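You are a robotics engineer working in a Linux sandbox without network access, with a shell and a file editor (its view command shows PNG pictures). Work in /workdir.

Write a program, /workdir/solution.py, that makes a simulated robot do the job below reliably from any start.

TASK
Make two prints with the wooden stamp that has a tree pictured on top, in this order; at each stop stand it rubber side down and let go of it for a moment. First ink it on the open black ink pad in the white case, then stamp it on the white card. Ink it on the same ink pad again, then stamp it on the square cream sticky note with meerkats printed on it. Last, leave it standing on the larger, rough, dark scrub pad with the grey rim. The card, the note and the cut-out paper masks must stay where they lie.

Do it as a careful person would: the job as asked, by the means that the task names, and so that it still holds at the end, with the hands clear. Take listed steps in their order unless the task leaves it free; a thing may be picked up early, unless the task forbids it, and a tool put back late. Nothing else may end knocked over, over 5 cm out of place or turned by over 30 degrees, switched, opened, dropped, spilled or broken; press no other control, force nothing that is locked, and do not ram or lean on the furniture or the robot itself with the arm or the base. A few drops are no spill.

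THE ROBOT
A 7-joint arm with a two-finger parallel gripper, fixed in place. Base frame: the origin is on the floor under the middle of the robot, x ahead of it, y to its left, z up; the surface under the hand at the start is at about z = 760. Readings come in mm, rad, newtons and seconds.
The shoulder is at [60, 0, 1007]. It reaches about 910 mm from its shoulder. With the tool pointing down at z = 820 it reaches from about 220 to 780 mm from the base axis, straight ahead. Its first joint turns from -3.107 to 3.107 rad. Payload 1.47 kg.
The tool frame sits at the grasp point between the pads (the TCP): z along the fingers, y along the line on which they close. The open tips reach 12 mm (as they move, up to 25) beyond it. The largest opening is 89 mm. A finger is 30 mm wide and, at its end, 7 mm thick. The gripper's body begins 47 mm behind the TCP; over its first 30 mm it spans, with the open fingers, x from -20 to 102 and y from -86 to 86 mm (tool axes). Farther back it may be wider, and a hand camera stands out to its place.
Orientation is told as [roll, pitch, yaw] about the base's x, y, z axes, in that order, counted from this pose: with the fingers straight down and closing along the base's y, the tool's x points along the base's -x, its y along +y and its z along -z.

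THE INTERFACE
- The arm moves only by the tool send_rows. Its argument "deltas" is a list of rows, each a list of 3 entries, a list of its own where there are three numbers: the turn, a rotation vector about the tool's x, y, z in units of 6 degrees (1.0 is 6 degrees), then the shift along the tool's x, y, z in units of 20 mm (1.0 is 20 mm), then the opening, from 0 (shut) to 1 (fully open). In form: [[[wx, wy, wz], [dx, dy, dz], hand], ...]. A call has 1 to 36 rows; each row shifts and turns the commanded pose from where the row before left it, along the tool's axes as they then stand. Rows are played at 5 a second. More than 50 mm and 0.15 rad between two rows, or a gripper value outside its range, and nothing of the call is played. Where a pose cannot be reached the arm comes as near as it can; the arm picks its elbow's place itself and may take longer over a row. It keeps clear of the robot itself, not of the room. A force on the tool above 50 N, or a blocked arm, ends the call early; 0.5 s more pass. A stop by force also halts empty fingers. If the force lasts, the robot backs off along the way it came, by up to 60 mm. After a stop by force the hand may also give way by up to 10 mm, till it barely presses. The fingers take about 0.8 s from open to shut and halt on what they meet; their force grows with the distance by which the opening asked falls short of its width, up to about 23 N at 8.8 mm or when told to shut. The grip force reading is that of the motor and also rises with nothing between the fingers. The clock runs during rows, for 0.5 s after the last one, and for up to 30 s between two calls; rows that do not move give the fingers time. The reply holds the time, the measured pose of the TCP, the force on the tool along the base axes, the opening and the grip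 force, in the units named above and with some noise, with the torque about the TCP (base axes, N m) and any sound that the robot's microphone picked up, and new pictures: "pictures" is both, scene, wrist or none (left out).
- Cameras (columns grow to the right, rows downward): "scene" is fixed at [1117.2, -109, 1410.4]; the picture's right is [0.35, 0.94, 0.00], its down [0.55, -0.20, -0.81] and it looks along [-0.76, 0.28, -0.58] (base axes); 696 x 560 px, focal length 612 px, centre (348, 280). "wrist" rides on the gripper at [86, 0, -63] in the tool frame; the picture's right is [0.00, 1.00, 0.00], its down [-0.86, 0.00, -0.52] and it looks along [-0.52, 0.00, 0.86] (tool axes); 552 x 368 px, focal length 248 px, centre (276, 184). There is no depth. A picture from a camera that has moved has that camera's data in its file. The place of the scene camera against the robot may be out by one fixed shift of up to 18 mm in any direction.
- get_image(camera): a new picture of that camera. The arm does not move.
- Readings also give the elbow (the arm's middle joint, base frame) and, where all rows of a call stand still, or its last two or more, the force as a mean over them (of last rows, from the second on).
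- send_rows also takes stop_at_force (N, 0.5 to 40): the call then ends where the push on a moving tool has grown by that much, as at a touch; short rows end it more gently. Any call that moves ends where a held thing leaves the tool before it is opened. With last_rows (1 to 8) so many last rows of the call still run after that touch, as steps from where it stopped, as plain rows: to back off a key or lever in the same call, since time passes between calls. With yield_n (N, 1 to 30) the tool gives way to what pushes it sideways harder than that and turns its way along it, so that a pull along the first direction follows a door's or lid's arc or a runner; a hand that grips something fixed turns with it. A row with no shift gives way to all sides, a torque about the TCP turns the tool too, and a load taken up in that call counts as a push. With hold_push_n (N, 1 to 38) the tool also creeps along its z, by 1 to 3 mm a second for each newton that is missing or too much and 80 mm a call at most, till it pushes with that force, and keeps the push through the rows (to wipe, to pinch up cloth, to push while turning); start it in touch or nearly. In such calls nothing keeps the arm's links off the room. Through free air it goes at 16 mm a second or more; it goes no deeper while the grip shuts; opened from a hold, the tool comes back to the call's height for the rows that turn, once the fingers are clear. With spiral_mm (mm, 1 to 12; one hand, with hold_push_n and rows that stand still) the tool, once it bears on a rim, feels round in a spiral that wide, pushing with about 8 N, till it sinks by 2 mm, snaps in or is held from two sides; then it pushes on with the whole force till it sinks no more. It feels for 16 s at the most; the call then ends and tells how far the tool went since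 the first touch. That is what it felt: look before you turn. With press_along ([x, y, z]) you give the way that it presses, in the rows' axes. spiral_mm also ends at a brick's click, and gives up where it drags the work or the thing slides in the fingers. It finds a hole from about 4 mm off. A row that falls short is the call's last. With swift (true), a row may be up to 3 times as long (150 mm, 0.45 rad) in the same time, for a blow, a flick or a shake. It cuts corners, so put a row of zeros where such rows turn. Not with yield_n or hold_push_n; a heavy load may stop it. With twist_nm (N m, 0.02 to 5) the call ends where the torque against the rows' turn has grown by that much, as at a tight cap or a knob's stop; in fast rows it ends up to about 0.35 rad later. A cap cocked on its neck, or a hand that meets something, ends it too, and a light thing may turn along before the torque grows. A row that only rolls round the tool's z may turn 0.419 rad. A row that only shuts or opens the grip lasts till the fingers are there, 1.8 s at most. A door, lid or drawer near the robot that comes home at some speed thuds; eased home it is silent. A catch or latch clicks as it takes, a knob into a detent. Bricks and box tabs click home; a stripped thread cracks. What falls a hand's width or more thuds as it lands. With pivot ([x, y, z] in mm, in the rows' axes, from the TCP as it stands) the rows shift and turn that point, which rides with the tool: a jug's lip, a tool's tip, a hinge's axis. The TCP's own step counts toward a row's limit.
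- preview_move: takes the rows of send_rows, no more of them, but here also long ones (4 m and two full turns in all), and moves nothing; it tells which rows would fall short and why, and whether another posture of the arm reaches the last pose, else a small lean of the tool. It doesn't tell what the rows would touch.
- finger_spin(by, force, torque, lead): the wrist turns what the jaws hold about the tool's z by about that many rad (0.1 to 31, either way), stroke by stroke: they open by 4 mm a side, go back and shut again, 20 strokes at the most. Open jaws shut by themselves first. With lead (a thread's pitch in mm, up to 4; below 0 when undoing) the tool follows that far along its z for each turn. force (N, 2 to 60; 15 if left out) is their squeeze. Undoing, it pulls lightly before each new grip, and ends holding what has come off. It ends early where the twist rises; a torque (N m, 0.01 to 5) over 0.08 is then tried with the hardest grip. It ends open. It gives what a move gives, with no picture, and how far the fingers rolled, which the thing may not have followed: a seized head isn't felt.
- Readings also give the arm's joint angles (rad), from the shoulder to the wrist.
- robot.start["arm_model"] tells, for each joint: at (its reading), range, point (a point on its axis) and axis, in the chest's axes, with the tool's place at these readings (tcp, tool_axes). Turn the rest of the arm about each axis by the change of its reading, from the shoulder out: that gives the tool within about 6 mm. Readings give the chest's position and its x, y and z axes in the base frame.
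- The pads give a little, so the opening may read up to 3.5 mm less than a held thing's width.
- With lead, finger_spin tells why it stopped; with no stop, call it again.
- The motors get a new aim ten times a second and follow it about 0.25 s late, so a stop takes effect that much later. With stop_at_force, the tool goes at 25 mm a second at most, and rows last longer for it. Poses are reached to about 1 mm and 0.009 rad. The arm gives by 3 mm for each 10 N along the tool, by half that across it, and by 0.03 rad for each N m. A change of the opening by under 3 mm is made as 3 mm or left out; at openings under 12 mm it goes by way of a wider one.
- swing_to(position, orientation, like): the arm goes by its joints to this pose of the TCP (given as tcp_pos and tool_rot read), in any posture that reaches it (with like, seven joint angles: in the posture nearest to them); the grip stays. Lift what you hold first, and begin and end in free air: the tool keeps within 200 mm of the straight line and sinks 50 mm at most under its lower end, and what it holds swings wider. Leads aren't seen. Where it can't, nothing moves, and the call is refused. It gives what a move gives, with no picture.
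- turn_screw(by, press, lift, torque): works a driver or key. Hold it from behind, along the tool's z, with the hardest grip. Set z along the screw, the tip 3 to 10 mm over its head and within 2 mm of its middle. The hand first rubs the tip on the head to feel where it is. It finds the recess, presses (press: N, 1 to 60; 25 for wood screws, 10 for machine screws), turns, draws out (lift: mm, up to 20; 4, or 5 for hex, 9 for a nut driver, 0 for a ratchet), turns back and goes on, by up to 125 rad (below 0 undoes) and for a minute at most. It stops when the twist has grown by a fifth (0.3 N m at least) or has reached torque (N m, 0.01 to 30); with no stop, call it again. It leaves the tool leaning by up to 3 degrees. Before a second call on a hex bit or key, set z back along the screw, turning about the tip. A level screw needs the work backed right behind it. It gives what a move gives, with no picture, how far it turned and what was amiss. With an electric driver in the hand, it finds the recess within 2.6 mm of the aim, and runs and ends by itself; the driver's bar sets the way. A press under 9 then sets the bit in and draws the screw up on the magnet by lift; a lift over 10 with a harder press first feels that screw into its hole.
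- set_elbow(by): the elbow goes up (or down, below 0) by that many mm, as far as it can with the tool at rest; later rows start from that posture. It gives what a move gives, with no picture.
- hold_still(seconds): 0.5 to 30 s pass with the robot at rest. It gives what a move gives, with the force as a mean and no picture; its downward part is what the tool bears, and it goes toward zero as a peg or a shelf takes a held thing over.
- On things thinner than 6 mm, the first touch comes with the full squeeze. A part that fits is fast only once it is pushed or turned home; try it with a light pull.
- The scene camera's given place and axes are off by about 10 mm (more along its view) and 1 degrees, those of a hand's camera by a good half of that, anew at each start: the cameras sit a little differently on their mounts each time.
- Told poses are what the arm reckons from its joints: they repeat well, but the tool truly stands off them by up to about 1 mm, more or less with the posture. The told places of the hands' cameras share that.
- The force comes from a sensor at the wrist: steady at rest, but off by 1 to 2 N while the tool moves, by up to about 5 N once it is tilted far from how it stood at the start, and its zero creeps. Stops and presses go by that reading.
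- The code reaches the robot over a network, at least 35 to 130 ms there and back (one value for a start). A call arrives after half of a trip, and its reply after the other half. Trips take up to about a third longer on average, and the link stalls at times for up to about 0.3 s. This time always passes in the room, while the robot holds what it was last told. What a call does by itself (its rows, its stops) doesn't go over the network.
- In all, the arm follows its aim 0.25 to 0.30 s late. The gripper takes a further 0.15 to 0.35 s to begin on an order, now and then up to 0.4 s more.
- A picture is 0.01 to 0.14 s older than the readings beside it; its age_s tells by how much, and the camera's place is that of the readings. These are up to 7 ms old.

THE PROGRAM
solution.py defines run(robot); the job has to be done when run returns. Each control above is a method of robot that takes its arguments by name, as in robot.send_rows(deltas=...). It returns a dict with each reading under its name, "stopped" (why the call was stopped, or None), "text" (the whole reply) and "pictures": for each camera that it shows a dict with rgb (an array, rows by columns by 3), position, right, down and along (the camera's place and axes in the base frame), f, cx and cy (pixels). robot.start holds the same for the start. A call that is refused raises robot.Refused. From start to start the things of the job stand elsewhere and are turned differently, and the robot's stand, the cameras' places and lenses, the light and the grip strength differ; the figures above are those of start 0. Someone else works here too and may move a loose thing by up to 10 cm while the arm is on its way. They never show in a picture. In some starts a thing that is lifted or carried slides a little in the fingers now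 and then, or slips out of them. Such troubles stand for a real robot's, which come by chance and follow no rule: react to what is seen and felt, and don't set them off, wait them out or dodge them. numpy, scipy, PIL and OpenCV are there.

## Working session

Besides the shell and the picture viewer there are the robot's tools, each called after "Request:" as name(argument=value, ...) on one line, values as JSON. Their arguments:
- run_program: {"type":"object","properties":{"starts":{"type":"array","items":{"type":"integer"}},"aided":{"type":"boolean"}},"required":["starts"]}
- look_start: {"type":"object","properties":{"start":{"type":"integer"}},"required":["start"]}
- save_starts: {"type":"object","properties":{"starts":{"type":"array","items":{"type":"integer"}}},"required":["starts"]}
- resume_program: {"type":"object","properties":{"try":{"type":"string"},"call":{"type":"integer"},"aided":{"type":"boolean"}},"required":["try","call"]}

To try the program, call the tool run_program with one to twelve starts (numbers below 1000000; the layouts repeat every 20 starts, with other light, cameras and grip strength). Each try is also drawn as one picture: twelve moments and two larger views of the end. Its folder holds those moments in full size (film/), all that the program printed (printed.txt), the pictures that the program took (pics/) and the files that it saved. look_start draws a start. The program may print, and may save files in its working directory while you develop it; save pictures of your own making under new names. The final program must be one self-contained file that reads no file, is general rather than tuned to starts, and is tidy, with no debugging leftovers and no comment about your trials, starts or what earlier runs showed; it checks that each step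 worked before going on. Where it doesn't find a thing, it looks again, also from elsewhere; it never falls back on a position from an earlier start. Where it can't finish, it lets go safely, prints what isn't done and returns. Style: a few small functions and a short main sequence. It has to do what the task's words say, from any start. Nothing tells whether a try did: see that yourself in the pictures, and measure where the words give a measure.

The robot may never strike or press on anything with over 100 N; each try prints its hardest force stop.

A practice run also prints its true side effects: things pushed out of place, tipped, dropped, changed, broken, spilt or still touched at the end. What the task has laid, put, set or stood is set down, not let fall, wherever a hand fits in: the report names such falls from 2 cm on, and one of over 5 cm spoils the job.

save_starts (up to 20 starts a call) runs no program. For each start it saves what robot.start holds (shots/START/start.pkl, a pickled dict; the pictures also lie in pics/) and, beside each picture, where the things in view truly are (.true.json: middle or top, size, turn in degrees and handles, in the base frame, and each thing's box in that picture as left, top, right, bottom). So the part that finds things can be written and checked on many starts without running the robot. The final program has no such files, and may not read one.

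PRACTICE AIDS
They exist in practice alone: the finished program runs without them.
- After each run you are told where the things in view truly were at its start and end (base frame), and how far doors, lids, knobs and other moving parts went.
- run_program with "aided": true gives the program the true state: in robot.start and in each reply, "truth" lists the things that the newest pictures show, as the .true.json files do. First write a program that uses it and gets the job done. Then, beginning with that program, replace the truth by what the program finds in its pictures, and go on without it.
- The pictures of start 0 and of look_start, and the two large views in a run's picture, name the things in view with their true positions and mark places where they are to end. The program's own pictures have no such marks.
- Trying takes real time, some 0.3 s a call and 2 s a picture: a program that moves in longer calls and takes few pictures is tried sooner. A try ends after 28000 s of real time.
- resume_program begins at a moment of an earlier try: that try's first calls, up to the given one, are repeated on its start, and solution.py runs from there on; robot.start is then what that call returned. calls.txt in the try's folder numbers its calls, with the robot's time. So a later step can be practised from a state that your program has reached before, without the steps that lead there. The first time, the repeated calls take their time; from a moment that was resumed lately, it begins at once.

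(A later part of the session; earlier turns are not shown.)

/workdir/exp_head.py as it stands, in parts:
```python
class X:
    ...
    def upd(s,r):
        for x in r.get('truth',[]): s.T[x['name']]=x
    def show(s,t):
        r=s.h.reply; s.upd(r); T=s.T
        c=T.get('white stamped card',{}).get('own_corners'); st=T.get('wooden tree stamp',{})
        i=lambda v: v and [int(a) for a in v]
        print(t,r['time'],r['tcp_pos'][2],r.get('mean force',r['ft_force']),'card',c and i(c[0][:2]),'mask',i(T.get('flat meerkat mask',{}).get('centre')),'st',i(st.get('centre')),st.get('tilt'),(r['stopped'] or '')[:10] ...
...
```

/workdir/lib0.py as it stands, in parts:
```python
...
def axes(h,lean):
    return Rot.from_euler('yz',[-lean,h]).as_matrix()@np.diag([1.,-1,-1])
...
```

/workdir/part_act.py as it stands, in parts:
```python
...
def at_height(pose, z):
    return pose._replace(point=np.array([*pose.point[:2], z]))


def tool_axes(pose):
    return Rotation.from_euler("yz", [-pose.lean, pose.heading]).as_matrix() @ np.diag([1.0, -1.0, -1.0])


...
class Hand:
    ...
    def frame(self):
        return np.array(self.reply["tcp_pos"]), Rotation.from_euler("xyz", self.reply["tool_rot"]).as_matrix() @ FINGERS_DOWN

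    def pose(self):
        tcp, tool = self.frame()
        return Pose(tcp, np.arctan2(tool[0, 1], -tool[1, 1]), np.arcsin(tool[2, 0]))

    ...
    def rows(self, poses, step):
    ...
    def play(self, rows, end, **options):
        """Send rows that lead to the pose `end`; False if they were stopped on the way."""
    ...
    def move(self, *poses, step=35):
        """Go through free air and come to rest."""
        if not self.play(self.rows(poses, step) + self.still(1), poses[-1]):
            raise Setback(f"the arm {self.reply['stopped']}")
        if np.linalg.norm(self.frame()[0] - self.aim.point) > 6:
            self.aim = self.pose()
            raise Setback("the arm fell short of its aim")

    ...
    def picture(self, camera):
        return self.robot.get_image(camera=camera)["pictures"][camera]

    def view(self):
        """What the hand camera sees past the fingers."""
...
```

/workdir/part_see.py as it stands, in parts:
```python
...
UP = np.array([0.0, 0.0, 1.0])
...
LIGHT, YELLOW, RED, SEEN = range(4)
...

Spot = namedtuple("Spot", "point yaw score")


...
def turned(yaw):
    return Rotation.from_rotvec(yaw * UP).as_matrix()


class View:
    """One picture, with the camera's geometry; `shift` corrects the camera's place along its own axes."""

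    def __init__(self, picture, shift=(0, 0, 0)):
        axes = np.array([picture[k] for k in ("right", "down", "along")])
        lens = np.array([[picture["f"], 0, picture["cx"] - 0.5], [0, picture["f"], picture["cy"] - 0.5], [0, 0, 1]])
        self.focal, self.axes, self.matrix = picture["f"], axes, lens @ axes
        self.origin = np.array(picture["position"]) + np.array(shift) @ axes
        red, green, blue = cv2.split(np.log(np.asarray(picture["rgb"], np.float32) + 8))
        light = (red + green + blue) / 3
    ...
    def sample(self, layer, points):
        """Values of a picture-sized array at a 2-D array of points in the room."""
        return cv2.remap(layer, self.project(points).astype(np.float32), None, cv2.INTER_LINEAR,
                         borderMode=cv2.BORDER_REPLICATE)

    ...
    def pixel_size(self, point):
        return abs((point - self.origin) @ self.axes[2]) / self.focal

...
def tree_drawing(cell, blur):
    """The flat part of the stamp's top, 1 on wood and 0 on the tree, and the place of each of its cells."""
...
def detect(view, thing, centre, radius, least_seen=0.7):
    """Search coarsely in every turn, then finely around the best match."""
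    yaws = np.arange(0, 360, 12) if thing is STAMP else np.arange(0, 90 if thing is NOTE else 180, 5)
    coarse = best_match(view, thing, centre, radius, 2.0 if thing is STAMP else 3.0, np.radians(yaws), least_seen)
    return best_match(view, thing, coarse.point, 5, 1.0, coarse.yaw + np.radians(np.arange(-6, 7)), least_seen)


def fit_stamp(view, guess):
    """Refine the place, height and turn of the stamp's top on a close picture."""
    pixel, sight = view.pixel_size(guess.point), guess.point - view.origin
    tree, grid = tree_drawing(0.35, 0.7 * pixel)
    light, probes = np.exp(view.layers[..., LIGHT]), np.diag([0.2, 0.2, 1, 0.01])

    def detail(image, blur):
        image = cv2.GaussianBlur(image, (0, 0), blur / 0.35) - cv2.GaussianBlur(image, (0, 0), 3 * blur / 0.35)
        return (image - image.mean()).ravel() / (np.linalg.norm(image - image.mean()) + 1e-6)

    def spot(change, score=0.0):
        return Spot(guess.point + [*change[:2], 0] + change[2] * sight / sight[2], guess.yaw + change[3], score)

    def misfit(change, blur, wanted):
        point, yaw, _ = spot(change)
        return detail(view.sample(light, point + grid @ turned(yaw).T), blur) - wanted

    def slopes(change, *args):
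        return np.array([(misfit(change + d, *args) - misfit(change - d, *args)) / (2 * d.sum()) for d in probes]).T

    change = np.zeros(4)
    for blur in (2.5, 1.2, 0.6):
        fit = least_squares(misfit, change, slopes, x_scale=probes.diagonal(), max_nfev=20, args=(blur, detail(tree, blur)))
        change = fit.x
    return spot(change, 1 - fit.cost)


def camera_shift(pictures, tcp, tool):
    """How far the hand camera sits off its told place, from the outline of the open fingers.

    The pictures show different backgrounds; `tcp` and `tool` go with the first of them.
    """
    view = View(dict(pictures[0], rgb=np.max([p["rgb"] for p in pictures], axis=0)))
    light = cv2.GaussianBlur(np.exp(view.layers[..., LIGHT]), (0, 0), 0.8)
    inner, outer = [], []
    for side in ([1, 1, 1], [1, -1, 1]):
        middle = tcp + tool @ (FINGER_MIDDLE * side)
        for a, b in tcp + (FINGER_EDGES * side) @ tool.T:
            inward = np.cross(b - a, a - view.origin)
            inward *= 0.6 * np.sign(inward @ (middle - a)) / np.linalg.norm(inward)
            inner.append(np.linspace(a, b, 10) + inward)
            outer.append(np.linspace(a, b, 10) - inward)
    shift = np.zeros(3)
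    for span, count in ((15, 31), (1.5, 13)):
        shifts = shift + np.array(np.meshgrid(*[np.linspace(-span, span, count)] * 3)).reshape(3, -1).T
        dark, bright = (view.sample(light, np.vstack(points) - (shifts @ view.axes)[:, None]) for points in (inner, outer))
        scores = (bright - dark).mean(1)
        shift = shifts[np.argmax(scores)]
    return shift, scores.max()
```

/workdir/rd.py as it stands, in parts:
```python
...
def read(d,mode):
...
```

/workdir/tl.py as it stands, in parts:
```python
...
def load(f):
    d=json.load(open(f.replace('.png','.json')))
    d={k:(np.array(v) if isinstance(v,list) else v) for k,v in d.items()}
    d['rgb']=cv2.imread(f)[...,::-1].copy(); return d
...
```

```bash
cd /workdir && cat rd.py trk.py mont.py exp_head.py; cat solution.py | tail -80; ls runs runs/008*
```

```text
import sys,pickle,numpy as np
np.set_printoptions(precision=1,suppress=True,linewidth=200)
NM={'tree stamp':'wooden tree stamp','ink pad':'black ink pad','white card':'white stamped card','sticky note':'stamped sticky note','scrub pad':'stamp scrub pad'}
def read(d,mode):
    L=pickle.load(open(d+'/log.pkl','rb')); T={}; n=0
    for e in L:
        if e[0] in('start','call'):
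            o=e[-1]
            for t in o.get('truth',[]): T[t['name']]=t
        if e[0]=='call':
            n=e[1]
            if e[2]=='preview_move':
                if 'p' in mode: print(n,'preview',o['text'][:150])
            elif e[2]!='get_image' and ('c' in mode or (o.get('stopped') and 's' in mode)):
                print(n,e[2][:5],len(e[3].get('deltas',[])),'t',o['time'],np.array(o['tcp_pos']),'F',np.array(o['ft_force']),'w',o['gripper_width'],(o['stopped'] or '')[:90], np.array(o['joint angles']) if 'j' in mode else '')
        elif e[0]=='aim' and 'a' in mode: print('      err',e[2][0]-e[1][0],np.degrees((np.array(e[2][1:])-e[1][1:]+np.pi)%(2*np.pi)-np.pi))
        elif e[0]=='refused': print(e)
        elif e[0]=='fn' and 'f' in mode:
            if e[1] in('detect','fit_stamp'):
                nm=e[2][0] if e[1]=='detect' else 'tree stamp'; t=T.get(NM[nm]); o=e[3]
                if e[1]=='detect' and nm=='tree stamp' and o[2]>.8: continue
                err=o[0]-[*t['centre'][:2],t['foot_top_z'][1] if 'foot_top_z' in t else 763] if t else None
                ye=(np.degrees(o[1])-t['yaw']+45)%90-45 if t and 'yaw' in t else 0
                print(f'  {n} {e[1]} {nm} {o[2]:.2f} at',o[0].round(),'err',err,f'{ye:.1f}', t.get('tilt','') if t else '')
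            elif e[1]=='plan_grip': print('  grip',e[3][0],np.degrees(e[3][1:]))
            elif e[1]!='carry': print('  ',e[1],e[3])
if __name__=='__main__':
    for d in sys.argv[2:]: print('==',d); read(d,sys.argv[1])
import sys,pickle,numpy as np
np.set_printoptions(precision=1,suppress=True,linewidth=200)
L=pickle.load(open(sys.argv[1]+'/log.pkl','rb')); last={}
for e in L:
    if e[0] in('start','call'):
        for t in e[-1].get('truth',[]):
            if t['name'] in('curled spare mask',): continue
            c=np.array(t['centre'])
            if t['name'] in last and np.abs(c-last[t['name']]).max()>1.5 and (t['name']!='wooden tree stamp' or len(sys.argv)>2): print(e[1],t['name'],last[t['name']],'->',c,t.get('tilt',''))
            last[t['name']]=c
import sys, cv2, numpy as np
out,cols,scale=sys.argv[1],int(sys.argv[2]),float(sys.argv[3])
ims=[cv2.resize(cv2.imread(f),None,fx=scale,fy=scale,interpolation=cv2.INTER_AREA if scale<1 else cv2.INTER_CUBIC) for f in sys.argv[4:]]
H=max(i.shape[0] for i in ims); W=max(i.shape[1] for i in ims)
ims=[cv2.copyMakeBorder(i,0,H-i.shape[0],0,W-i.shape[1],0) for i in ims]
while len(ims)%cols: ims.append(np.zeros_like(ims[0]))
cv2.imwrite(out,np.vstack([np.hstack(ims[i:i+cols]) for i in range(0,len(ims),cols)]))
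class X:
    def __init__(s,robot):
        s.r=robot; s.h=Hand(robot); s.h.opening=0; s.T={}
        s.h.reply=dict(s.h.reply); s.upd(robot.get_image(camera='wrist'))
    def upd(s,r):
        for x in r.get('truth',[]): s.T[x['name']]=x
    def show(s,t):
        r=s.h.reply; s.upd(r); T=s.T
        c=T.get('white stamped card',{}).get('own_corners'); st=T.get('wooden tree stamp',{})
        i=lambda v: v and [int(a) for a in v]
        print(t,r['time'],r['tcp_pos'][2],r.get('mean force',r['ft_force']),'card',c and i(c[0][:2]),'mask',i(T.get('flat meerkat mask',{}).get('centre')),'st',i(st.get('centre')),st.get('tilt'),(r['stopped'] or '')[:10])
    def down(s,d,n=3,step=3):
        h=s.h; p=at_height(h.aim,h.aim.point[2]-d); h.play(h.rows([p],step)+h.still(n),p)
    def shift(s,d):
        s.h.move(s.h.aim._replace(point=s.h.aim.point+np.array(d,float)))
    hand.play(hand.still(5), hand.aim)
    hand.rise(rest.point[2] + 36)


def stands_on(finder, thing, goal):
    """Whether the stamp is seen standing upright near the middle of the thing."""
    finder.last[STAMP] = goal.point + 25 * UP
    view = finder.look_from(viewpoint(goal.point, 150))
    stamp = see_stamp(view, finder.last[STAMP], 60)
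    if stamp is None:
        return False
    view.hide(stamp_corners(stamp))
    spot = see(view, thing, goal.point, 110, 0.45)
    return spot is not None and gap(stamp.point, spot.point) < min(thing.size) / 2 - 15


def visit(hand, finder, thing):
    """One stop: the stamp ends standing on the thing, with the hand well above it."""
    hand.grip(FULL_OPENING)
    goal = finder.find(thing)
    stamp = finder.find(STAMP)
    held = pick_up(hand, stamp, plan_grip(hand, stamp, goal))
    down = carry(hand, finder, thing, goal, held)
    set_down(hand, down)
    hand.grip(FULL_OPENING)
    if not stands_on(finder, thing, goal._replace(point=finder.last[thing])):
        raise Setback(f"the stamp is not seen standing on the {thing.name}")


def get_ready(hand, finder):
    """Turn the camera outward over the table and calibrate it."""
    start = hand.robot.start["pictures"]["wrist"]
    point = finder.last.get(INK, hand.aim.point * [1, 1, 0] + TABLE * UP)
    hand.swing(at_height(viewpoint(point, 0), TABLE + 200))
    hand.shift, _ = camera_shift([hand.picture("wrist"), start], *hand.frame())


def run(robot):
    hand = Hand(robot)
    finder = Finder(hand)
    get_ready(hand, finder)
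    for thing in (INK, CARD, INK, NOTE, SCRUB):
        for _ in range(5):
            try:
                visit(hand, finder, thing)
                break
            except Setback as trouble:
                print(thing.name, trouble)
                if hand.holding():
                    return
                if hand.opening == 0:
                    finder.last[STAMP] = np.array([*hand.aim.point[:2], STAMP.top])
                hand.grip(CLEAR_OPENING)
                hand.rise(TABLE + 110)
        else:
            return
    print("done")
class X:
    def __init__(s,robot):
        s.r=robot; s.h=Hand(robot); s.h.opening=0; s.T={}
        s.h.reply=dict(s.h.reply); s.upd(robot.get_image(camera='wrist'))
    def upd(s,r):
        for x in r.get('truth',[]): s.T[x['name']]=x
    def show(s,t):
        r=s.h.reply; s.upd(r); T=s.T
        c=T.get('white stamped card',{}).get('own_corners'); st=T.get('wooden tree stamp',{})
        i=lambda v: v and [int(a) for a in v]
        print(t,r['time'],r['tcp_pos'][2],r.get('mean force',r['ft_force']),'card',c and i(c[0][:2]),'mask',i(T.get('flat meerkat mask',{}).get('centre')),'st',i(st.get('centre')),st.get('tilt'),(r['stopped'] or '')[:10])
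    def down(s,d,n=3,step=3):
        h=s.h; p=at_height(h.aim,h.aim.point[2]-d); h.play(h.rows([p],step)+h.still(n),p)
    def shift(s,d):
        s.h.move(s.h.aim._replace(point=s.h.aim.point+np.array(d,float)))
def run(robot):
    x=X(robot); h=x.h
    for step,f in ((0.6,0.5),(0.6,0.5),(1.0,0.5),(1.0,0.5),(2.0,0.5),(1.0,1.0),(0.4,0.5)):
        h.move(at_height(h.aim,800),step=5)
        p=at_height(h.aim,790); rows=h.rows([p],step)
        up=[[[0,0,0],(2.5*UP@tool_axes(h.aim)/20).tolist(),0]]
        h.play(rows[:35]+up,p,stop_at_force=f,last_rows=1); x.show((step,f)); 
    print(h.reply['stopped'])
runs:
002_start0
003_start0
004_start0
004_start5
005_start0
006_start0
007_start0
008_start0

runs/008_start0:
calls.txt
film
film.png
pics
printed.txt
solution.py
```

View /workdir/start0/pics/000_scene.png

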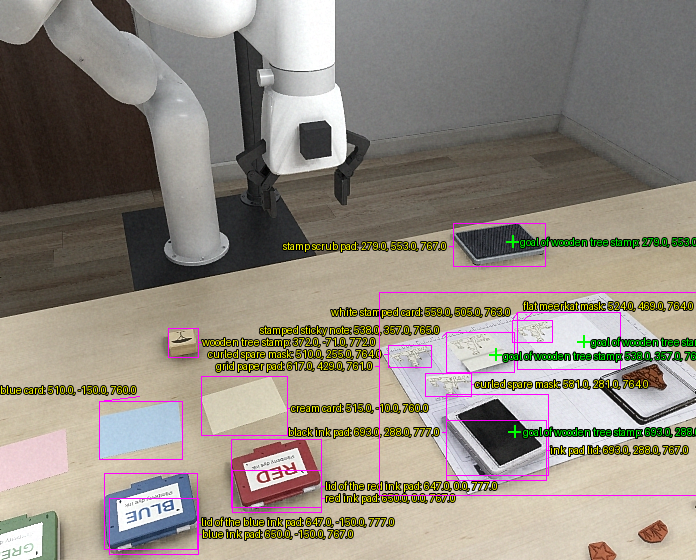

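```bash
cd /workdir && cat runs/008_start0/printed.txt | tail -20; cat runs/008_start0/calls.txt | tail; echo; tail -30 runs/007_start0/printed.txt; tail -25 runs/007_start0/solution.py; cat runs/004_start0/calls.txt | head -80
```

```text
(0.6, 0.5) 69.0 802.1 [-0.3, 0.0, 0.2] card [508, 569] mask [524, 469, 764] st [560, 508, 782] 0 
Traceback (most recent call last):
  File "solution.py", line 611, in run
    h.move(at_height(h.aim,800),step=5)
    ~~~~~~^^^^^^^^^^^^^^^^^^^^^^^^^^^^^
  File "solution.py", line 313, in move
    raise Setback("the arm fell short of its aim")
<run_path>.Setback: the arm fell short of its aim
41 57.7 s send_rows
42 58.9 s send_rows
43 58.9 s preview_move
44 63.3 s send_rows
45 63.4 s get_image
46 65.9 s send_rows
47 65.9 s get_image
48 66.9 s send_rows
49 69.0 s send_rows
50 70.4 s send_rows

open 69.5 797.4 [0.21, -0.25, 0.33] card [508, 569] mask [524, 469, 764] st [560, 508, 776] 0 
shut 72.9 840.3 [0.07, -0.01, -0.1] card [508, 569] mask [524, 469, 764] st [560, 508, 776] 0 
over 73.9 824.5 [-0.1, -0.3, -0.1] card [508, 569] mask [524, 469, 764] st [560, 508, 776] 0 
True
touch 76.1 815.4 [-0.3, -0.3, 0.5] card [508, 569] mask [524, 469, 764] st [560, 508, 775] 0 stopped in
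press 77.5 815.4 [-0.11, -0.18, 1.85] card [508, 569] mask [524, 469, 764] st [560, 508, 775] 0 
press 78.9 815.3 [-0.56, -0.53, 3.68] card [508, 569] mask [524, 469, 764] st [560, 508, 775] 0 
press 80.3 815.3 [-1.1, -1.11, 4.96] card [508, 569] mask [524, 469, 764] st [560, 508, 775] 0 
press 81.7 815.3 [-1.63, -1.66, 6.22] card [508, 569] mask [524, 469, 764] st [560, 508, 775] 0 
press 83.0 815.3 [-2.16, -2.2, 7.44] card [508, 569] mask [524, 469, 764] st [560, 508, 775] 0 
up 86.2 844.5 [-0.16, -0.37, -0.07] card [508, 569] mask [524, 469, 764] st [560, 508, 776] 0 
end 92.4 839.3 [0.1, -0.3, 0.0] card [508, 569] mask [523, 469, 764] st [557, 453, 820] 0 
        s.h.reply=dict(s.h.reply); s.upd(robot.get_image(camera='wrist'))
    def upd(s,r):
        for x in r.get('truth',[]): s.T[x['name']]=x
    def show(s,t):
        r=s.h.reply; s.upd(r); T=s.T
        c=T.get('white stamped card',{}).get('own_corners'); st=T.get('wooden tree stamp',{})
        i=lambda v: v and [int(a) for a in v]
        print(t,r['time'],r['tcp_pos'][2],r.get('mean force',r['ft_force']),'card',c and i(c[0][:2]),'mask',i(T.get('flat meerkat mask',{}).get('centre')),'st',i(st.get('centre')),st.get('tilt'),(r['stopped'] or '')[:10])
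    def down(s,d,n=3,step=3):
        h=s.h; p=at_height(h.aim,h.aim.point[2]-d); h.play(h.rows([p],step)+h.still(n),p)
    def shift(s,d):
        s.h.move(s.h.aim._replace(point=s.h.aim.point+np.array(d,float)))
def run(robot):
    x=X(robot); h=x.h
    x.down(7); h.grip(58); x.show('open'); home=h.aim
    h.rise(840); h.grip(0); x.show('shut')
    c=np.array(x.T['wooden tree stamp']['centre']); top=c+12.5*UP
    edge=tool_axes(h.aim)@[-15,0,25]
    h.move(h.aim._replace(point=top-edge+8*UP)); x.show('over')
    robot.get_image(camera='wrist')
    print(h.feel(h.aim._replace(point=top-edge-8*UP),2)); x.show('touch')
    for i in range(5): x.down(1); x.show('press')
    h.rise(845); h.grip(58); x.show('up')
    h.move(at_height(home,795.5),step=10); h.grip(0); h.rise(840); x.shift(-55*ahead(h.aim.heading)); x.show('end')
    robot.get_image(camera='wrist')
1 7.3 s swing_to
2 7.4 s get_image
3 8.6 s send_rows
4 8.6 s get_image
5 12.9 s send_rows
6 13.0 s get_image
7 13.2 s preview_move
8 13.2 s preview_move
9 15.0 s send_rows
10 16.6 s send_rows
11 16.7 s get_image
12 17.9 s send_rows
13 19.5 s send_rows
14 21.8 s send_rows
15 23.2 s send_rows
16 23.2 s preview_move
17 28.4 s send_rows
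18 28.5 s get_image
19 30.5 s send_rows
20 32.1 s send_rows
21 33.9 s send_rows
22 35.1 s send_rows
23 36.9 s send_rows
24 38.5 s send_rows
25 39.9 s send_rows
26 41.7 s send_rows
27 42.6 s send_rows
28 44.0 s send_rows
29 44.1 s get_image
30 46.5 s send_rows
31 46.6 s get_image
32 49.0 s send_rows
33 49.1 s get_image
34 49.4 s preview_move
35 49.4 s preview_move
36 51.2 s send_rows
37 52.8 s send_rows
38 52.9 s get_image
39 54.0 s send_rows
40 55.7 s send_rows
41 57.7 s send_rows
42 58.9 s send_rows
43 58.9 s preview_move
44 63.3 s send_rows
45 63.4 s get_image
46 65.9 s send_rows
47 67.6 s send_rows
48 69.4 s send_rows
49 70.6 s send_rows
50 72.4 s send_rows
51 74.0 s send_rows
52 75.4 s send_rows
53 77.2 s send_rows
54 78.6 s send_rows
55 80.8 s send_rows
56 80.8 s get_image
57 82.9 s send_rows
58 84.7 s send_rows
59 85.7 s send_rows
60 85.7 s get_image
61 87.2 s send_rows
62 87.2 s get_image
63 88.7 s send_rows
64 88.8 s get_image
65 89.1 s preview_move
66 89.1 s preview_move
67 90.7 s send_rows
68 92.9 s send_rows
69 93.0 s get_image
70 94.3 s send_rows
71 95.9 s send_rows
72 98.1 s send_rows
73 99.5 s send_rows
74 99.5 s preview_move
75 103.9 s send_rows
76 104.0 s get_image
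77 106.4 s send_rows
78 108.0 s send_rows
79 109.8 s send_rows
80 111.0 s send_rows
```

```bash
cd /workdir && cat tl.py | head -40; ls runs/004_start0/pics | head -80 | tr '\n' ' '; echo; python3 - <<'E'
import pickle,json,glob
L=pickle.load(open('runs/004_start0/log.pkl','rb'))
for e in L:
    if e[0]=='call' and e[1]==45:
        print({k:v for k,v in e[-1].items() if k!='truth'})
        for t in e[-1]['truth']:
            if 'tree' in t['name'] or 'card' in t['name']: print(t)
print(open(sorted(glob.glob('runs/004_start0/pics/*.json'))[5]).read()[:900])
E
python3 rd.py s runs/004_start0 runs/004_start5; python3 trk.py runs/004_start0 1 | head -60
```

```text
import json, cv2, numpy as np, glob
from scipy.spatial.transform import Rotation as Rot
from scipy.optimize import least_squares
def load(f):
    d=json.load(open(f.replace('.png','.json')))
    d={k:(np.array(v) if isinstance(v,list) else v) for k,v in d.items()}
    d['rgb']=cv2.imread(f)[...,::-1].copy(); return d
def camR(p): return np.array([p['right'],p['down'],p['along']]).T
def proj(p,P):
    c=(P-p['position'])@camR(p); return c[...,:2]/c[...,2:]*p['f']+[p['cx']-.5,p['cy']-.5]
def back(p,uv,z):
    d=np.c_[(uv-[p['cx']-.5,p['cy']-.5])/p['f'],np.ones(len(uv))]@camR(p).T
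    return p['position']+d*((z-p['position'][2])/d[:,2])[:,None]
def fix(p,x):
    q=dict(p); R=camR(p); q['position']=p['position']+R@x[:3]
    q['right'],q['down'],q['along']=(R@Rot.from_rotvec(x[3:6]).as_matrix()).T
    if len(x)>6: q['f']=p['f']*(1+x[6])
    return q
def ortho(p,c,yaw,half,res):
    a=np.arange(-half,half+res/2,res); X,Y=np.meshgrid(a,-a); cs,sn=np.cos(yaw),np.sin(yaw)
    P=np.stack([c[0]+cs*X-sn*Y,c[1]+sn*X+cs*Y,0*X+c[2]],-1)
    uv=proj(p,P).astype(np.float32); return cv2.remap(p['rgb'],uv,None,cv2.INTER_CUBIC)
def calib(pics,c,z=763,focal=False,half=(130,205),yaw=0,verbose=True):
    sift=cv2.SIFT_create(contrastThreshold=0.01); K=[]
    for p in pics:
        g=cv2.cvtColor(p['rgb'],cv2.COLOR_RGB2GRAY); g2=cv2.resize(g,None,fx=2,fy=2,interpolation=cv2.INTER_CUBIC)
        m=(cv2.erode(g2,np.ones((25,25)))>70).astype(np.uint8)
        k,d=sift.detectAndCompute(g2,m); uv=(np.array([a.pt for a in k])+.5-.25)/2-.5
        W=back(p,uv,z); L=(W[:,:2]-c[:2])@np.array([[np.cos(yaw),-np.sin(yaw)],[np.sin(yaw),np.cos(yaw)]])
        ok=(np.abs(L)<half).all(1); K.append((uv[ok],d[ok],W[ok]))
    M=[]
    for i in range(len(pics)):
        for j in range(i):
            if min(len(K[i][0]),len(K[j][0]))<5: continue
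            mm=[(a.queryIdx,a.trainIdx) for a,b in cv2.BFMatcher().knnMatch(K[i][1],K[j][1],2) if a.distance<0.75*b.distance and np.linalg.norm(K[i][2][a.queryIdx]-K[j][2][a.trainIdx])<20]
            if len(mm)>5: mm=np.array(mm); M.append((i,j,K[i][0][mm[:,0]],K[j][0][mm[:,1]]))
    def res(x):
        Q=[fix(p,x) for p in pics]
        return np.concatenate([(back(Q[i],a,z)-back(Q[j],b,z))[:,:2].ravel() for i,j,a,b in M])
    o=least_squares(res,np.zeros(7 if focal else 6),loss='cauchy',f_scale=0.4,x_scale=[1,1,1,.01,.01,.01,.01][:7 if focal else 6])
000_scene.json 000_scene.png 000_wrist.json 000_wrist.png 003_wrist.json 003_wrist.png 005_wrist.json 005_wrist.png 008_wrist.json 008_wrist.png 013_wrist.json 013_wrist.png 022_wrist.json 022_wrist.png 035_wrist.json 035_wrist.png 038_wrist.json 038_wrist.png 040_wrist.json 040_wrist.png 046_wrist.json 046_wrist.png 054_wrist.json 054_wrist.png 068_wrist.json 068_wrist.png 073_wrist.json 073_wrist.png 075_wrist.json 075_wrist.png 077_wrist.json 077_wrist.png 083_wrist.json 083_wrist.png 092_wrist.json 092_wrist.png 105_wrist.json 105_wrist.png 107_wrist.json 107_wrist.png 110_wrist.json 110_wrist.png 115_wrist.json 115_wrist.png 123_wrist.json 123_wrist.png 136_wrist.json 136_wrist.png 139_wrist.json 139_wrist.png 141_wrist.json 141_wrist.png 146_wrist.json 146_wrist.png 154_wrist.json 154_wrist.png 167_wrist.json 167_wrist.png 169_wrist.json 169_wrist.png 171_wrist.json 171_wrist.png 177_wrist.json 177_wrist.png 185_wrist.json 185_wrist.png 192_wrist.json 192_wrist.png 194_wrist.json 194_wrist.png 199_wrist.json 199_wrist.png 207_wrist.json 207_wrist.png 219_wrist.json 219_wrist.png 
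{'stopped': None, 'text': 'taken', 'taken': ''}
{'name': 'wooden tree stamp', 'centre': [558.0, 454.0, 815.0], 'size': [40.0, 36.0, 25.0], 'yaw': -2.0, 'tilt': 0, 'foot_top_z': [803.0, 828.0]}
{'name': 'white stamped card', 'centre': [559.0, 505.0, 763.0], 'corners': [[610.0, 442.0, 763.0], [610.0, 569.0, 763.0], [508.0, 569.0, 763.0], [508.0, 442.0, 763.0]], 'top_z': 763.0, 'own_corners': [[508.0, 569.0, 763.0], [508.0, 442.0, 763.0], [610.0, 442.0, 763.0], [610.0, 569.0, 763.0]], 'lies_open': 1.0}
{"position": [436.4, -75.0, 910.3], "right": [-0.0809, -0.9967, 0.0058], "down": [-0.9577, 0.0793, 0.2764], "along": [-0.276, 0.0168, -0.961], "f": 248.0, "cx": 276.0, "cy": 184.0, "age_s": 0.095}
== runs/004_start0
20 send_ 6 t 32.1 [692.5 289.5 827. ] F [-0.5 -0.3  1. ] w 40.5 stopped in row 5: the force on the tool changed by as much as was asked; the commanded pos 
47 send_ 6 t 67.6 [558.6 505.3 795.4] F [-0.9 -0.3  1.4] w 40.5 stopped in row 6: the force on the tool changed by as much as was asked; the commanded pos 
78 send_ 6 t 108.0 [624.6 508.3 795.2] F [ 0.  -0.6  0.4] w 40.5 stopped in row 5: the force on the tool changed by as much as was asked; the commanded pos 
105 send_ 6 t 143.2 [690.1 289.2 816.4] F [ 0.3 -0.1 -0.3] w 40.5 stopped in row 6: the force on the tool changed by as much as was asked; the commanded pos 
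132 send_ 6 t 176.5 [535.9 358.8 795.5] F [-0.3 -1.5  0.6] w 40.5 stopped in row 5: the force on the tool changed by as much as was asked; the commanded pos 
158 send_ 7 t 212.6 [279.9 549.4 829.6] F [ 0.1 -0.2  0.4] w 16.8 stopped in row 5: the held thing left the tool; the commanded pose is now the measured one 
179 send_ 6 t 235.3 [280.3 552.  806.6] F [-0.6 -0.9  0.5] w 40.5 stopped in row 5: the force on the tool changed by as much as was asked; the commanded pos 
== runs/004_start5
20 send_ 6 t 32.9 [745.2 189.  816. ] F [0.4 0.3 1.2] w 35.5 stopped in row 6: the force on the tool changed by as much as was asked; the commanded pos 
58 send_ 6 t 84.2 [604.4 407.6 794.2] F [0.2 0.3 0.6] w 35.5 stopped in row 6: the force on the tool changed by as much as was asked; the commanded pos 
99 send_ 6 t 133.3 [606.4 471.  794.2] F [0.1 0.7 0.7] w 35.5 stopped in row 5: the force on the tool changed by as much as was asked; the commanded pos 
15 wooden tree stamp [372. -72. 773.] -> [373. -71. 807.] 1
17 wooden tree stamp [373. -71. 807.] -> [643. 284. 806.] 2
19 wooden tree stamp [643. 283. 806.] -> [697. 289. 806.] 2
20 wooden tree stamp [697. 289. 806.] -> [697. 289. 799.] 2
42 wooden tree stamp [696. 288. 798.] -> [696. 289. 816.] 0
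44 wooden tree stamp [696. 289. 816.] -> [558. 454. 815.] 0
46 wooden tree stamp [558. 454. 815.] -> [559. 508. 784.] 0
47 wooden tree stamp [559. 508. 784.] -> [560. 509. 776.] 0
47 white stamped card [559. 505. 763.] -> [575. 505. 763.] 
47 flat meerkat mask [524. 469. 764.] -> [540. 469. 764.] 
48 white stamped card [575. 505. 763.] -> [608. 506. 763.] 
48 flat meerkat mask [540. 469. 764.] -> [568. 474. 782.] 
48 meerkat stamp [692. 544. 783.] -> [695. 545. 783.] 0
48 large acrylic block [698. 539. 771.] -> [701. 540. 771.] 0
49 white stamped card [608. 506. 763.] -> [629. 506. 763.] 
49 flat meerkat mask [568. 474. 782.] -> [580. 472. 785.] 
49 meerkat stamp [695. 545. 783.] -> [714. 547. 783.] 0
49 large acrylic block [701. 540. 771.] -> [721. 542. 771.] 0
72 flat meerkat mask [581. 472. 785.] -> [581. 470. 786.] 
73 wooden tree stamp [561. 508. 776.] -> [560. 508. 816.] 1
73 flat meerkat mask [581. 470. 786.] -> [578. 458. 764.] 
75 wooden tree stamp [560. 508. 816.] -> [576. 505. 816.] 1
77 wooden tree stamp [576. 505. 816.] -> [630. 507. 785.] 1
78 wooden tree stamp [630. 507. 785.] -> [630. 507. 776.] 1
78 white stamped card [630. 506. 763.] -> [629. 509. 763.] 
100 wooden tree stamp [630. 507. 776.] -> [630. 507. 817.] 0
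102 wooden tree stamp [630. 507. 817.] -> [643. 284. 818.] 0
104 wooden tree stamp [643. 284. 818.] -> [697. 289. 809.] 0
105 wooden tree stamp [697. 289. 809.] -> [696. 289. 799.] 0
127 wooden tree stamp [696. 290. 798.] -> [696. 290. 816.] 0
129 wooden tree stamp [696. 290. 816.] -> [484. 357. 816.] 0
131 wooden tree stamp [484. 357. 816.] -> [540. 358. 786.] 0
132 wooden tree stamp [540. 358. 786.] -> [540. 358. 776.] 0
132 stamped sticky note [538. 357. 765.] -> [538. 357. 763.] 
133 wooden tree stamp [540. 358. 776.] -> [541. 356. 776.] 0
134 wooden tree stamp [541. 356. 776.] -> [540. 358. 776.] 0
154 wooden tree stamp [539. 358. 776.] -> [539. 358. 817.] 2
156 wooden tree stamp [540. 358. 817.] -> [277. 499. 817.] 2
158 wooden tree stamp [277. 499. 817.] -> [278. 536. 787.] 0
174 wooden tree stamp [278. 536. 787.] -> [278. 536. 816.] 0
176 wooden tree stamp [278. 536. 816.] -> [277. 500. 815.] 0
178 wooden tree stamp [277. 500. 815.] -> [281. 556. 796.] 0
179 wooden tree stamp [281. 556. 796.] -> [281. 556. 787.] 0
```

```bash
cd /workdir && cp part_see.py part_see_v1.py && cp part_act.py part_act_v1.py && python3 - <<'E'
s=open('part_see.py').read()
s=s.replace('''Spot = namedtuple("Spot", "point yaw score")
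''','''# Where a thing's top face was seen; `tilt` is a small turn about the base's x and y.
Spot = namedtuple("Spot", "point yaw score tilt", defaults=[(0.0, 0.0)])
''')
s=s.replace('''class View:
''','''def on_top(spot, points):
    """Points given from the middle of a thing's top face, along its own axes, in the base frame."""
    return spot.point + points @ (Rotation.from_rotvec([*spot.tilt, 0]).as_matrix() @ turned(spot.yaw)).T


class View:
''',1)
a=s.index('def fit_stamp'); b=s.index('def camera_shift')
s=s[:a]+'''def fit_stamp(view, guess):
    """Refine the place, height, turn and tilt of the stamp's top on a close picture."""
    pixel, sight = view.pixel_size(guess.point), guess.point - view.origin
    tree, grid = tree_drawing(0.35, 0.7 * pixel)
    light, probes = np.exp(view.layers[..., LIGHT]), np.diag([0.2, 0.2, 1, 0.01, 0.02, 0.02])

    def detail(image, blur):
        image = cv2.GaussianBlur(image, (0, 0), blur / 0.35) - cv2.GaussianBlur(image, (0, 0), 3 * blur / 0.35)
        return (image - image.mean()).ravel() / (np.linalg.norm(image - image.mean()) + 1e-6)

    def spot(change, score=0.0):
        point = guess.point + [*change[:2], 0] + change[2] * sight / sight[2]
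        return Spot(point, guess.yaw + change[3], score, change[4:])

    def misfit(change, blur, wanted):
        return np.append(detail(view.sample(light, on_top(spot(change), grid)), blur) - wanted, 0.5 * blur * change[4:])

    def slopes(change, *args):
        return np.array([(misfit(change + d, *args) - misfit(change - d, *args)) / (2 * d.sum()) for d in probes]).T

    change = np.zeros(6)
    for blur in (2.5, 1.2, 0.6):
        fit = least_squares(misfit, change, slopes, x_scale=probes.diagonal(), max_nfev=20, args=(blur, detail(tree, blur)))
        change = fit.x
    return spot(change, 1 - fit.cost)


'''+s[b:]
open('part_see.py','w').write(s)
E
cat > ds.py <<'E'
"""pairs the wrist pictures of a run with the truth that came with them"""
import pickle,glob,json,numpy as np
from tl import load
def shots(d):
    L=pickle.load(open(d+'/log.pkl','rb')); shift=np.zeros(3); out=[]; last=None
    files=[f for f in sorted(glob.glob(d+'/pics/*_wrist.png')) if not f.endswith('000_wrist.png')]
    for e in L:
        if e[0]=='fn' and e[1]=='camera_shift': shift=e[3][0]
    T={}
    for e in L:
        if e[0] in('start','call'):
            o=e[-1]
            if 'tcp_pos' in o: last=o
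            for t in o.get('truth',[]): T[t['name']]=t
            if e[0]=='call' and e[2]=='get_image' and e[3]['camera']=='wrist':
                out.append(dict(n=e[1],reply=last,truth=dict(T),shift=shift,file=files[len(out)]))
    return out
E
cat > t_fit.py <<'E'
import sys,time,numpy as np,ds
from tl import load
import part_see as S, part_see_v1 as S1
np.set_printoptions(precision=1,suppress=True,linewidth=200)
for d in sys.argv[1:]:
    for s in ds.shots(d):
        t=s['truth'].get('wooden tree stamp'); 
        if not t: continue
        top=np.array([*t['centre'][:2],t['centre'][2]+12.5]); dist=np.linalg.norm(top-s['reply']['tcp_pos'])
        if dist>170: continue
        p=load(s['file']); v=S.View(p,s['shift']); r=S.detect(v,S.STAMP,top+[0,0,-6],20)
        if r.score<.5: continue
        t0=time.time(); a=S.fit_stamp(v,r); t1=time.time(); b=S1.fit_stamp(v,r)
        h=np.arctan2(*(v.axes[0][[0,1]]*[1,-1]))
        print(s['n'],int(dist),s['reply']['gripper_width'],'6dof',a.point-top,np.degrees(S.turned(-h)@[*a.tilt,0])[:2],round(a.score,3),'4dof',b.point-top,round(b.score,3),'tilt',t['tilt'],round(t1-t0,2))
E
python3 t_fit.py runs/004_start0 runs/004_start5
```

```text
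6 158 88.8 6dof [ 1.5  0.7 -3. ] [0.7 4.2] 0.98 4dof [ 1.4  0.6 -2.5] 0.978 tilt 0 0.21
11 41 58.0 6dof [0.9 0.2 0.2] [ 2.4 -1.4] 0.982 4dof [ 0.5  0.3 -0.8] 0.978 tilt 0 0.25
18 16 40.5 6dof [ 0.3  1.1 -0.2] [2.  0.5] 0.971 4dof [0.5 1.2 0.1] 0.969 tilt 2 0.22
29 129 88.3 6dof [ 0.3  0.3 -0.1] [ 1.2 -4.5] 0.983 4dof [ 0.1  0.2 -1.9] 0.982 tilt 0 0.3
33 153 88.3 6dof [ 0.4  0.8 -0.6] [ 2.5 -4.9] 0.982 4dof [ 0.2  0.8 -2.6] 0.981 tilt 0 0.21
38 41 58.4 6dof [0.4 0.7 0.3] [ 2.  -1.5] 0.979 4dof [-0.   0.7 -0.6] 0.976 tilt 0 0.28
45 8 40.5 6dof [-24.9 -20.2 -70.2] [-37.2   3. ] 0.612 4dof [-15.5  -8.5 -48.8] 0.403 tilt 0 0.47
56 129 88.3 6dof [ 0.2  0.5 -2.4] [0.6 1.8] 0.979 4dof [ 0.2  0.5 -2. ] 0.979 tilt 0 0.27
60 129 88.3 6dof [ 0.2  0.7 -2. ] [1.3 2.1] 0.981 4dof [ 0.2  0.7 -1.6] 0.981 tilt 0 0.26
62 135 88.3 6dof [-1.   0.9 -3.7] [-0.4  2.5] 0.981 4dof [-0.5  1.  -2.7] 0.979 tilt 0 0.23
64 153 88.3 6dof [-0.1  0.5 -3.1] [1.5 1.5] 0.981 4dof [-0.   0.5 -2.9] 0.981 tilt 0 0.27
69 41 58.4 6dof [-0.7  0.9  0.3] [ 2.5 -1.4] 0.958 4dof [-0.8  0.5 -0.6] 0.954 tilt 0 0.38
76 8 40.5 6dof [-0.6  0.5  0.2] [ 1.9 -1.9] 0.972 4dof [-1.4  0.5 -1.1] 0.965 tilt 1 0.22
87 128 88.3 6dof [ 0.1  1.2 -0.3] [-0.4 -5.1] 0.984 4dof [-0.1  1.  -2.2] 0.982 tilt 0 0.16
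91 152 88.3 6dof [ 0.3  1.4 -1.1] [-0.5 -3.9] 0.982 4dof [ 0.2  1.3 -2.4] 0.981 tilt 0 0.22
96 40 58.4 6dof [-0.3  1.3 -0.7] [ 2.  -2.6] 0.979 4dof [-1.1  1.3 -2.4] 0.974 tilt 0 0.24
103 8 40.5 6dof [-0.2  0.8  0.2] [ 1.4 -1.3] 0.973 4dof [-0.7  0.9 -0.7] 0.969 tilt 0 0.24
114 128 88.3 6dof [0.6 1.3 0.4] [ 1.9 -4.9] 0.984 4dof [ 0.3  1.2 -1.7] 0.982 tilt 0 0.18
118 153 88.3 6dof [ 0.8  1.1 -0. ] [ 1.2 -4.4] 0.983 4dof [ 0.6  1.  -1.8] 0.982 tilt 0 0.17
123 42 58.4 6dof [0.7 0.9 0.4] [ 1.9 -1.6] 0.982 4dof [ 0.1  0.9 -0.7] 0.98 tilt 0 0.28
130 7 40.5 6dof [ 0.3  0.4 -0.3] [ 1.3 -1.1] 0.968 4dof [-0.1  0.4 -0.8] 0.967 tilt 0 0.22
141 128 88.3 6dof [-0.3  0.9 -0.5] [-1.4 -5.9] 0.985 4dof [-0.6  0.7 -3.2] 0.981 tilt 2 0.31
145 152 88.3 6dof [-0.3  1.1 -1.4] [-0.2 -6.2] 0.982 4dof [-0.6  0.9 -3.9] 0.979 tilt 2 0.17
150 39 58.4 6dof [-0.   0.6  0.5] [ 2.2 -3.8] 0.981 4dof [-1.2  0.7 -2.1] 0.97 tilt 2 0.22
157 6 40.5 6dof [ -4.3 -36.8 -20.3] [ -8.8 -10.1] 0.548 4dof [ -8.9 -43.9 -28. ] 0.541 tilt 2 0.31
163 125 88.8 6dof [-0.6  0.1 -3.1] [4.4 1.7] 0.984 4dof [-0.6  0.2 -3.1] 0.982 tilt 0 0.23
165 136 88.8 6dof [-0.1  0.2 -2.3] [5.5 1.4] 0.982 4dof [-0.1  0.1 -2.6] 0.98 tilt 0 0.22
170 41 58.0 6dof [-0.6  1.4  2. ] [ 2.  -3.4] 0.943 4dof [-0.6  0.2 -0.6] 0.933 tilt 0 0.33
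177 8 40.5 6dof [ -5.1 -53.8 -38.2] [1.4 7. ] 0.534 4dof [ -4.5 -47.  -30.6] 0.535 tilt 0 0.35
188 128 88.3 6dof [ 0.4  0.4 -1.4] [ 6.2 -1.4] 0.983 4dof [ 0.3  0.3 -2.5] 0.982 tilt 0 0.18
6 153 88.7 6dof [ 1.4  0.1 -4.2] [-3.1  3.3] 0.967 4dof [ 1.5  0.1 -3.4] 0.964 tilt 0 0.16
11 39 58.0 6dof [ 0.5  0.1 -2.9] [-2.3  1.6] 0.971 4dof [ 0.6  0.  -2.5] 0.965 tilt 0 0.25
18 5 35.5 6dof [-0.3  0.8 -3. ] [-1.3  1.1] 0.958 4dof [-0.1  0.8 -2.7] 0.954 tilt 1 0.34
29 128 88.4 6dof [ 1.3  0.9 -2. ] [-4.7  2.6] 0.97 4dof [ 1.3  0.9 -1.9] 0.967 tilt 0 0.27
44 153 88.4 6dof [ 1.4  0.5 -2.9] [-5.5  2.8] 0.968 4dof [ 1.4  0.5 -3. ] 0.965 tilt 0 0.2
49 40 58.5 6dof [ 0.5  0.4 -2.1] [-1.8  0.9] 0.978 4dof [ 0.6  0.4 -1.8] 0.975 tilt 0 0.22
56 6 35.5 6dof [ 0.1  0.8 -2.3] [-1.2  1.9] 0.962 4dof [ 0.5  0.8 -1.7] 0.957 tilt 0 0.29
67 127 88.4 6dof [ 0.5  0.2 -4.5] [2.3 3.6] 0.975 4dof [ 0.6  0.2 -3.9] 0.973 tilt 2 0.21
71 127 88.4 6dof [ 0.5  0.2 -4.3] [2.2 3.3] 0.976 4dof [ 0.6  0.2 -3.8] 0.974 tilt 2 0.22
76 144 88.4 6dof [ 0.9  0.2 -1.6] [ 2.8 -1.2] 0.974 4dof [ 0.6 -2.  -5.9] 0.97 tilt 2 0.23
78 152 88.4 6dof [ 0.5  0.3 -5. ] [3.2 3.8] 0.969 4dof [ 0.5  0.3 -4.8] 0.967 tilt 2 0.26
83 39 58.5 6dof [ 0.5 -0.4 -2.7] [0.1 1.1] 0.978 4dof [ 0.7 -0.3 -2.3] 0.977 tilt 2 0.24
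90 7 35.5 6dof [-0.2  0.1 -2.1] [-0.7  2.1] 0.961 4dof [ 0.2  0.1 -1.6] 0.956 tilt 0 0.29
93 6 35.5 6dof [-0.8  0.4 -3.2] [-0.4  2.6] 0.926 4dof [-0.5  0.7 -2.5] 0.921 tilt 0 0.33
97 6 35.5 6dof [-0.2  0.1 -2.5] [-0.7  2.4] 0.962 4dof [ 0.2  0.1 -1.9] 0.957 tilt 0 0.32
108 129 88.4 6dof [ 1.1  1.3 -1.9] [4.2 2.8] 0.974 4dof [ 1.1  1.3 -2. ] 0.971 tilt 0 0.28
112 128 88.4 6dof [ 0.7  1.1 -3.5] [0.6 4.8] 0.976 4dof [ 0.8  1.2 -2.4] 0.973 tilt 0 0.28
117 158 88.4 6dof [1.  0.9 1.4] [-3.8  0.4] 0.975 4dof [ 0.6  1.6 -1.5] 0.971 tilt 0 0.18
150 128 88.4 6dof [ 0.9  1.1 -3. ] [1.5 3.9] 0.973 4dof [ 0.9  1.2 -2.3] 0.971 tilt 0 0.3
152 157 88.4 6dof [0.8 1.  0.8] [-4.3  0.1] 0.977 4dof [ 0.4  1.7 -2.3] 0.974 tilt 0 0.29
157 157 88.4 6dof [0.7 1.2 0.8] [-4.1  0.3] 0.979 4dof [ 0.3  1.9 -2.3] 0.975 tilt 0 0.24
185 128 88.4 6dof [ 0.6  1.  -3.7] [1.  4.8] 0.974 4dof [ 0.7  1.1 -2.6] 0.971 tilt 0 0.24
187 157 88.4 6dof [0.7 1.  1.2] [-4.4  0.4] 0.976 4dof [ 0.3  1.8 -2.2] 0.972 tilt 0 0.3
```

```bash
cd /workdir && cp part_see.py part_see_6dof.py && cp part_see_v1.py part_see.py && cat part_see.py part_act.py exp_head.py > solution.py && cat >> solution.py <<'E'
def run(robot):
    x=X(robot); h=x.h
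    for step,f,back in ((1.0,2.0,2.0),(1.0,1.5,2.0),(2.0,2.0,2.0),(0.5,1.5,2.0),(1.0,2.0,4.0),(1.0,3.0,2.0)):
        h.move(at_height(h.aim,801),step=5)
        p=at_height(h.aim,790); rows=h.rows([p],step)
        up=[[[0,0,0],(back*UP@tool_axes(h.aim)/20).tolist(),0]]
        h.play(rows[:35]+up,p,stop_at_force=f,last_rows=1); h.aim=h.pose(); x.upd(robot.get_image(camera='wrist')); x.show((step,f,back))
        if step==1 and f==2 and back==2: print(h.reply['text'][:420]); print([k for k in h.reply])
        c=np.mean(x.T['white stamped card']['own_corners'],0)
        if abs(c[0]-559)>30: break
E
tail -3 runs/008_start0/calls.txt; grep -n "" runs/008_start0/calls.txt | head -2
```

```text
48 66.9 s send_rows
49 69.0 s send_rows
50 70.4 s send_rows
1:1 7.3 s swing_to
2:2 7.4 s get_image
```

Request:
resume_program(try="004_start0", call=46, aided=true)

```text
start 0: the program ran to its end; ended at 91 s after 19 calls; force stops 0; side effects: tree stamp is still touched; picture: runs/009_start0/film.png
truly, at the start (base frame, mm): wooden tree stamp middle [372.0, -71.0, 772.0], turned -95.0 degrees; black ink pad middle [693.0, 288.0, 777.0], turned -84.0 degrees; white stamped card middle [559.0, 505.0, 763.0], its own corners [[508.0, 569.0, 763.0], [508.0, 442.0, 763.0], [610.0, 442.0, 763.0], [610.0, 569.0, 763.0]], 100% lying open; stamped sticky note middle [538.0, 357.0, 765.0], its own corners [[500.0, 395.0, 763.0], [501.0, 319.0, 763.0], [576.0, 319.0, 768.0], [575.0, 395.0, 768.0]], 100% lying open; stamp scrub pad middle [279.0, 553.0, 767.0], turned -94.0 degrees; cream card middle [515.0, -10.0, 760.0], its own corners [[475.0, 40.0, 760.0], [481.0, -64.0, 760.0], [555.0, -61.0, 760.0], [549.0, 44.0, 760.0]], 100% lying open; curled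 spare mask middle [510.0, 255.0, 764.0], its own corners [[495.0, 289.0, 763.0], [496.0, 221.0, 763.0], [534.0, 243.0, 767.0], [537.0, 254.0, 767.0]], 100% lying open; curled spare mask middle [581.0, 281.0, 764.0], its own corners [[574.0, 318.0, 764.0], [558.0, 253.0, 764.0], [603.0, 264.0, 766.0], [608.0, 274.0, 766.0]], 100% lying open; lid of the red ink pad middle [647.0, 0.0, 777.0], turned to -0.0 degrees (shut 0.0, open 170.0); red ink pad middle [650.0, 0.0, 767.0], turned -90.0 degrees; blue card middle [510.0, -150.0, 760.0], its own corners [[477.0, -95.0, 760.0], [469.0, -200.0, 760.0], [543.0, -205.0, 760.0], [551.0, -100.0, 760.0]], 100% lying open; ink pad lid middle [693.0, 288.0, 767.0], turned -84.0 degrees; lid of the blue ink pad middle [647.0, -150.0, 777.0], turned to -0.0 degrees (shut 0.0, open 170.0); blue ink pad middle [650.0, -150.0, 767.0], turned -90.0 degrees; grid paper pad middle [617.0, 429.0, 761.0], turned -90.0 degrees; flat meerkat mask middle [524.0, 469.0, 764.0], its own corners [[510.0, 503.0, 764.0], [510.0, 435.0, 763.0], [549.0, 457.0, 764.0], [551.0, 468.0, 764.0]], 100% lying open
truly, at the end (base frame, mm): wooden tree stamp middle [561.0, 510.0, 778.0], turned -2.0 degrees; black ink pad middle [693.0, 288.0, 777.0], turned -84.0 degrees; white stamped card middle [570.0, 505.0, 763.0], its own corners [[519.0, 569.0, 763.0], [519.0, 442.0, 763.0], [620.0, 441.0, 763.0], [621.0, 568.0, 763.0]], 100% lying open; stamped sticky note middle [538.0, 357.0, 765.0], its own corners [[500.0, 395.0, 763.0], [501.0, 319.0, 763.0], [576.0, 319.0, 768.0], [575.0, 395.0, 768.0]], 100% lying open; stamp scrub pad middle [279.0, 553.0, 767.0], turned -94.0 degrees; flat meerkat mask middle [534.0, 469.0, 764.0], its own corners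 [[520.0, 503.0, 764.0], [520.0, 435.0, 763.0], [559.0, 457.0, 764.0], [562.0, 468.0, 764.0]], 100% lying open; grid paper pad middle [617.0, 429.0, 761.0], turned -90.0 degrees; meerkat stamp middle [692.0, 544.0, 783.0], turned -87.0 degrees; large acrylic block middle [698.0, 539.0, 771.0], turned -86.0 degrees; curled spare mask middle [581.0, 281.0, 764.0], its own corners [[574.0, 318.0, 764.0], [559.0, 253.0, 764.0], [603.0, 264.0, 766.0], [608.0, 274.0, 766.0]], 100% lying open; ink pad lid middle [693.0, 288.0, 767.0], turned -84.0 degrees; curled spare mask middle [510.0, 255.0, 764.0], its own corners [[495.0, 289.0, 763.0], [496.0, 221.0, 763.0], [534.0, 243.0, 767.0], [537.0, 254.0, 767.0]], 100% lying open; grass cling stamp middle [876.0, 390.0, 762.0], turned -84.0 degrees; star cling stamp middle [876.0, 315.0, 762.0], turned -100.0 degrees
truly, parts that move: lid of the red ink pad turns from 0 (shut) to 170 (open) degrees: -0 at the start, -0 to -0 on the way, -0 at the end; lid of the blue ink pad turns from 0 (shut) to 170 (open) degrees: -0 at the start, -0 to -0 on the way, -0 at the end
(1.0, 2.0, 2.0) 70.2 797.3 [-0.5, 0.0, -0.2] card [513, 569] mask [529, 469, 764] st [560, 509, 778] 0 
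time: 70.2
tcp_pos: [559.0, 505.1, 797.3]
tool_rot: [0.005, 0.262, -1.608]
ft_force: [-0.5, 0.0, -0.2]
ft_torque: [0.01, -0.08, -0.03]
gripper_width: 40.5
gripper_force: 22.6
joint angles: [0.487, 0.935, 0.391, 1.267, -0.169, 0.799, -0.726]
elbow: [284.1, 142.0, 1141.8]
joints allow a turn about the tool's z of: [4.189, -2.618]
a touch in row 10; it went on from row 13
chest position: [-0.2, 0.1, 1007.0]
chest axes: 
['stopped', 'text', 'time', 'tcp_pos', 'tool_rot', 'ft_force', 'ft_torque', 'gripper_width', 'gripper_force', 'joint angles', 'elbow', "joints allow a turn about the tool's z of", 'a touch in row 10; it went on from row 13', 'chest position', 'chest axes', 'truth', 'pictures']
(1.0, 1.5, 2.0) 74.2 797.5 [-0.4, -0.3, -0.1] card [514, 569] mask [529, 469, 764] st [560, 509, 778] 0 
(2.0, 2.0, 2.0) 77.5 797.4 [-0.3, 0.0, -0.1] card [518, 569] mask [533, 469, 764] st [560, 509, 778] 0 
(0.5, 1.5, 2.0) 82.4 797.5 [-0.2, -0.3, 0.0] card [518, 569] mask [533, 469, 764] st [560, 509, 778] 0 
(1.0, 2.0, 4.0) 86.5 799.1 [0.1, 0.0, -0.5] card [518, 569] mask [533, 469, 764] st [560, 509, 780] 0 
(1.0, 3.0, 2.0) 90.5 797.4 [0.3, -0.4, -0.1] card [519, 569] mask [534, 469, 764] st [561, 510, 778] 0
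```

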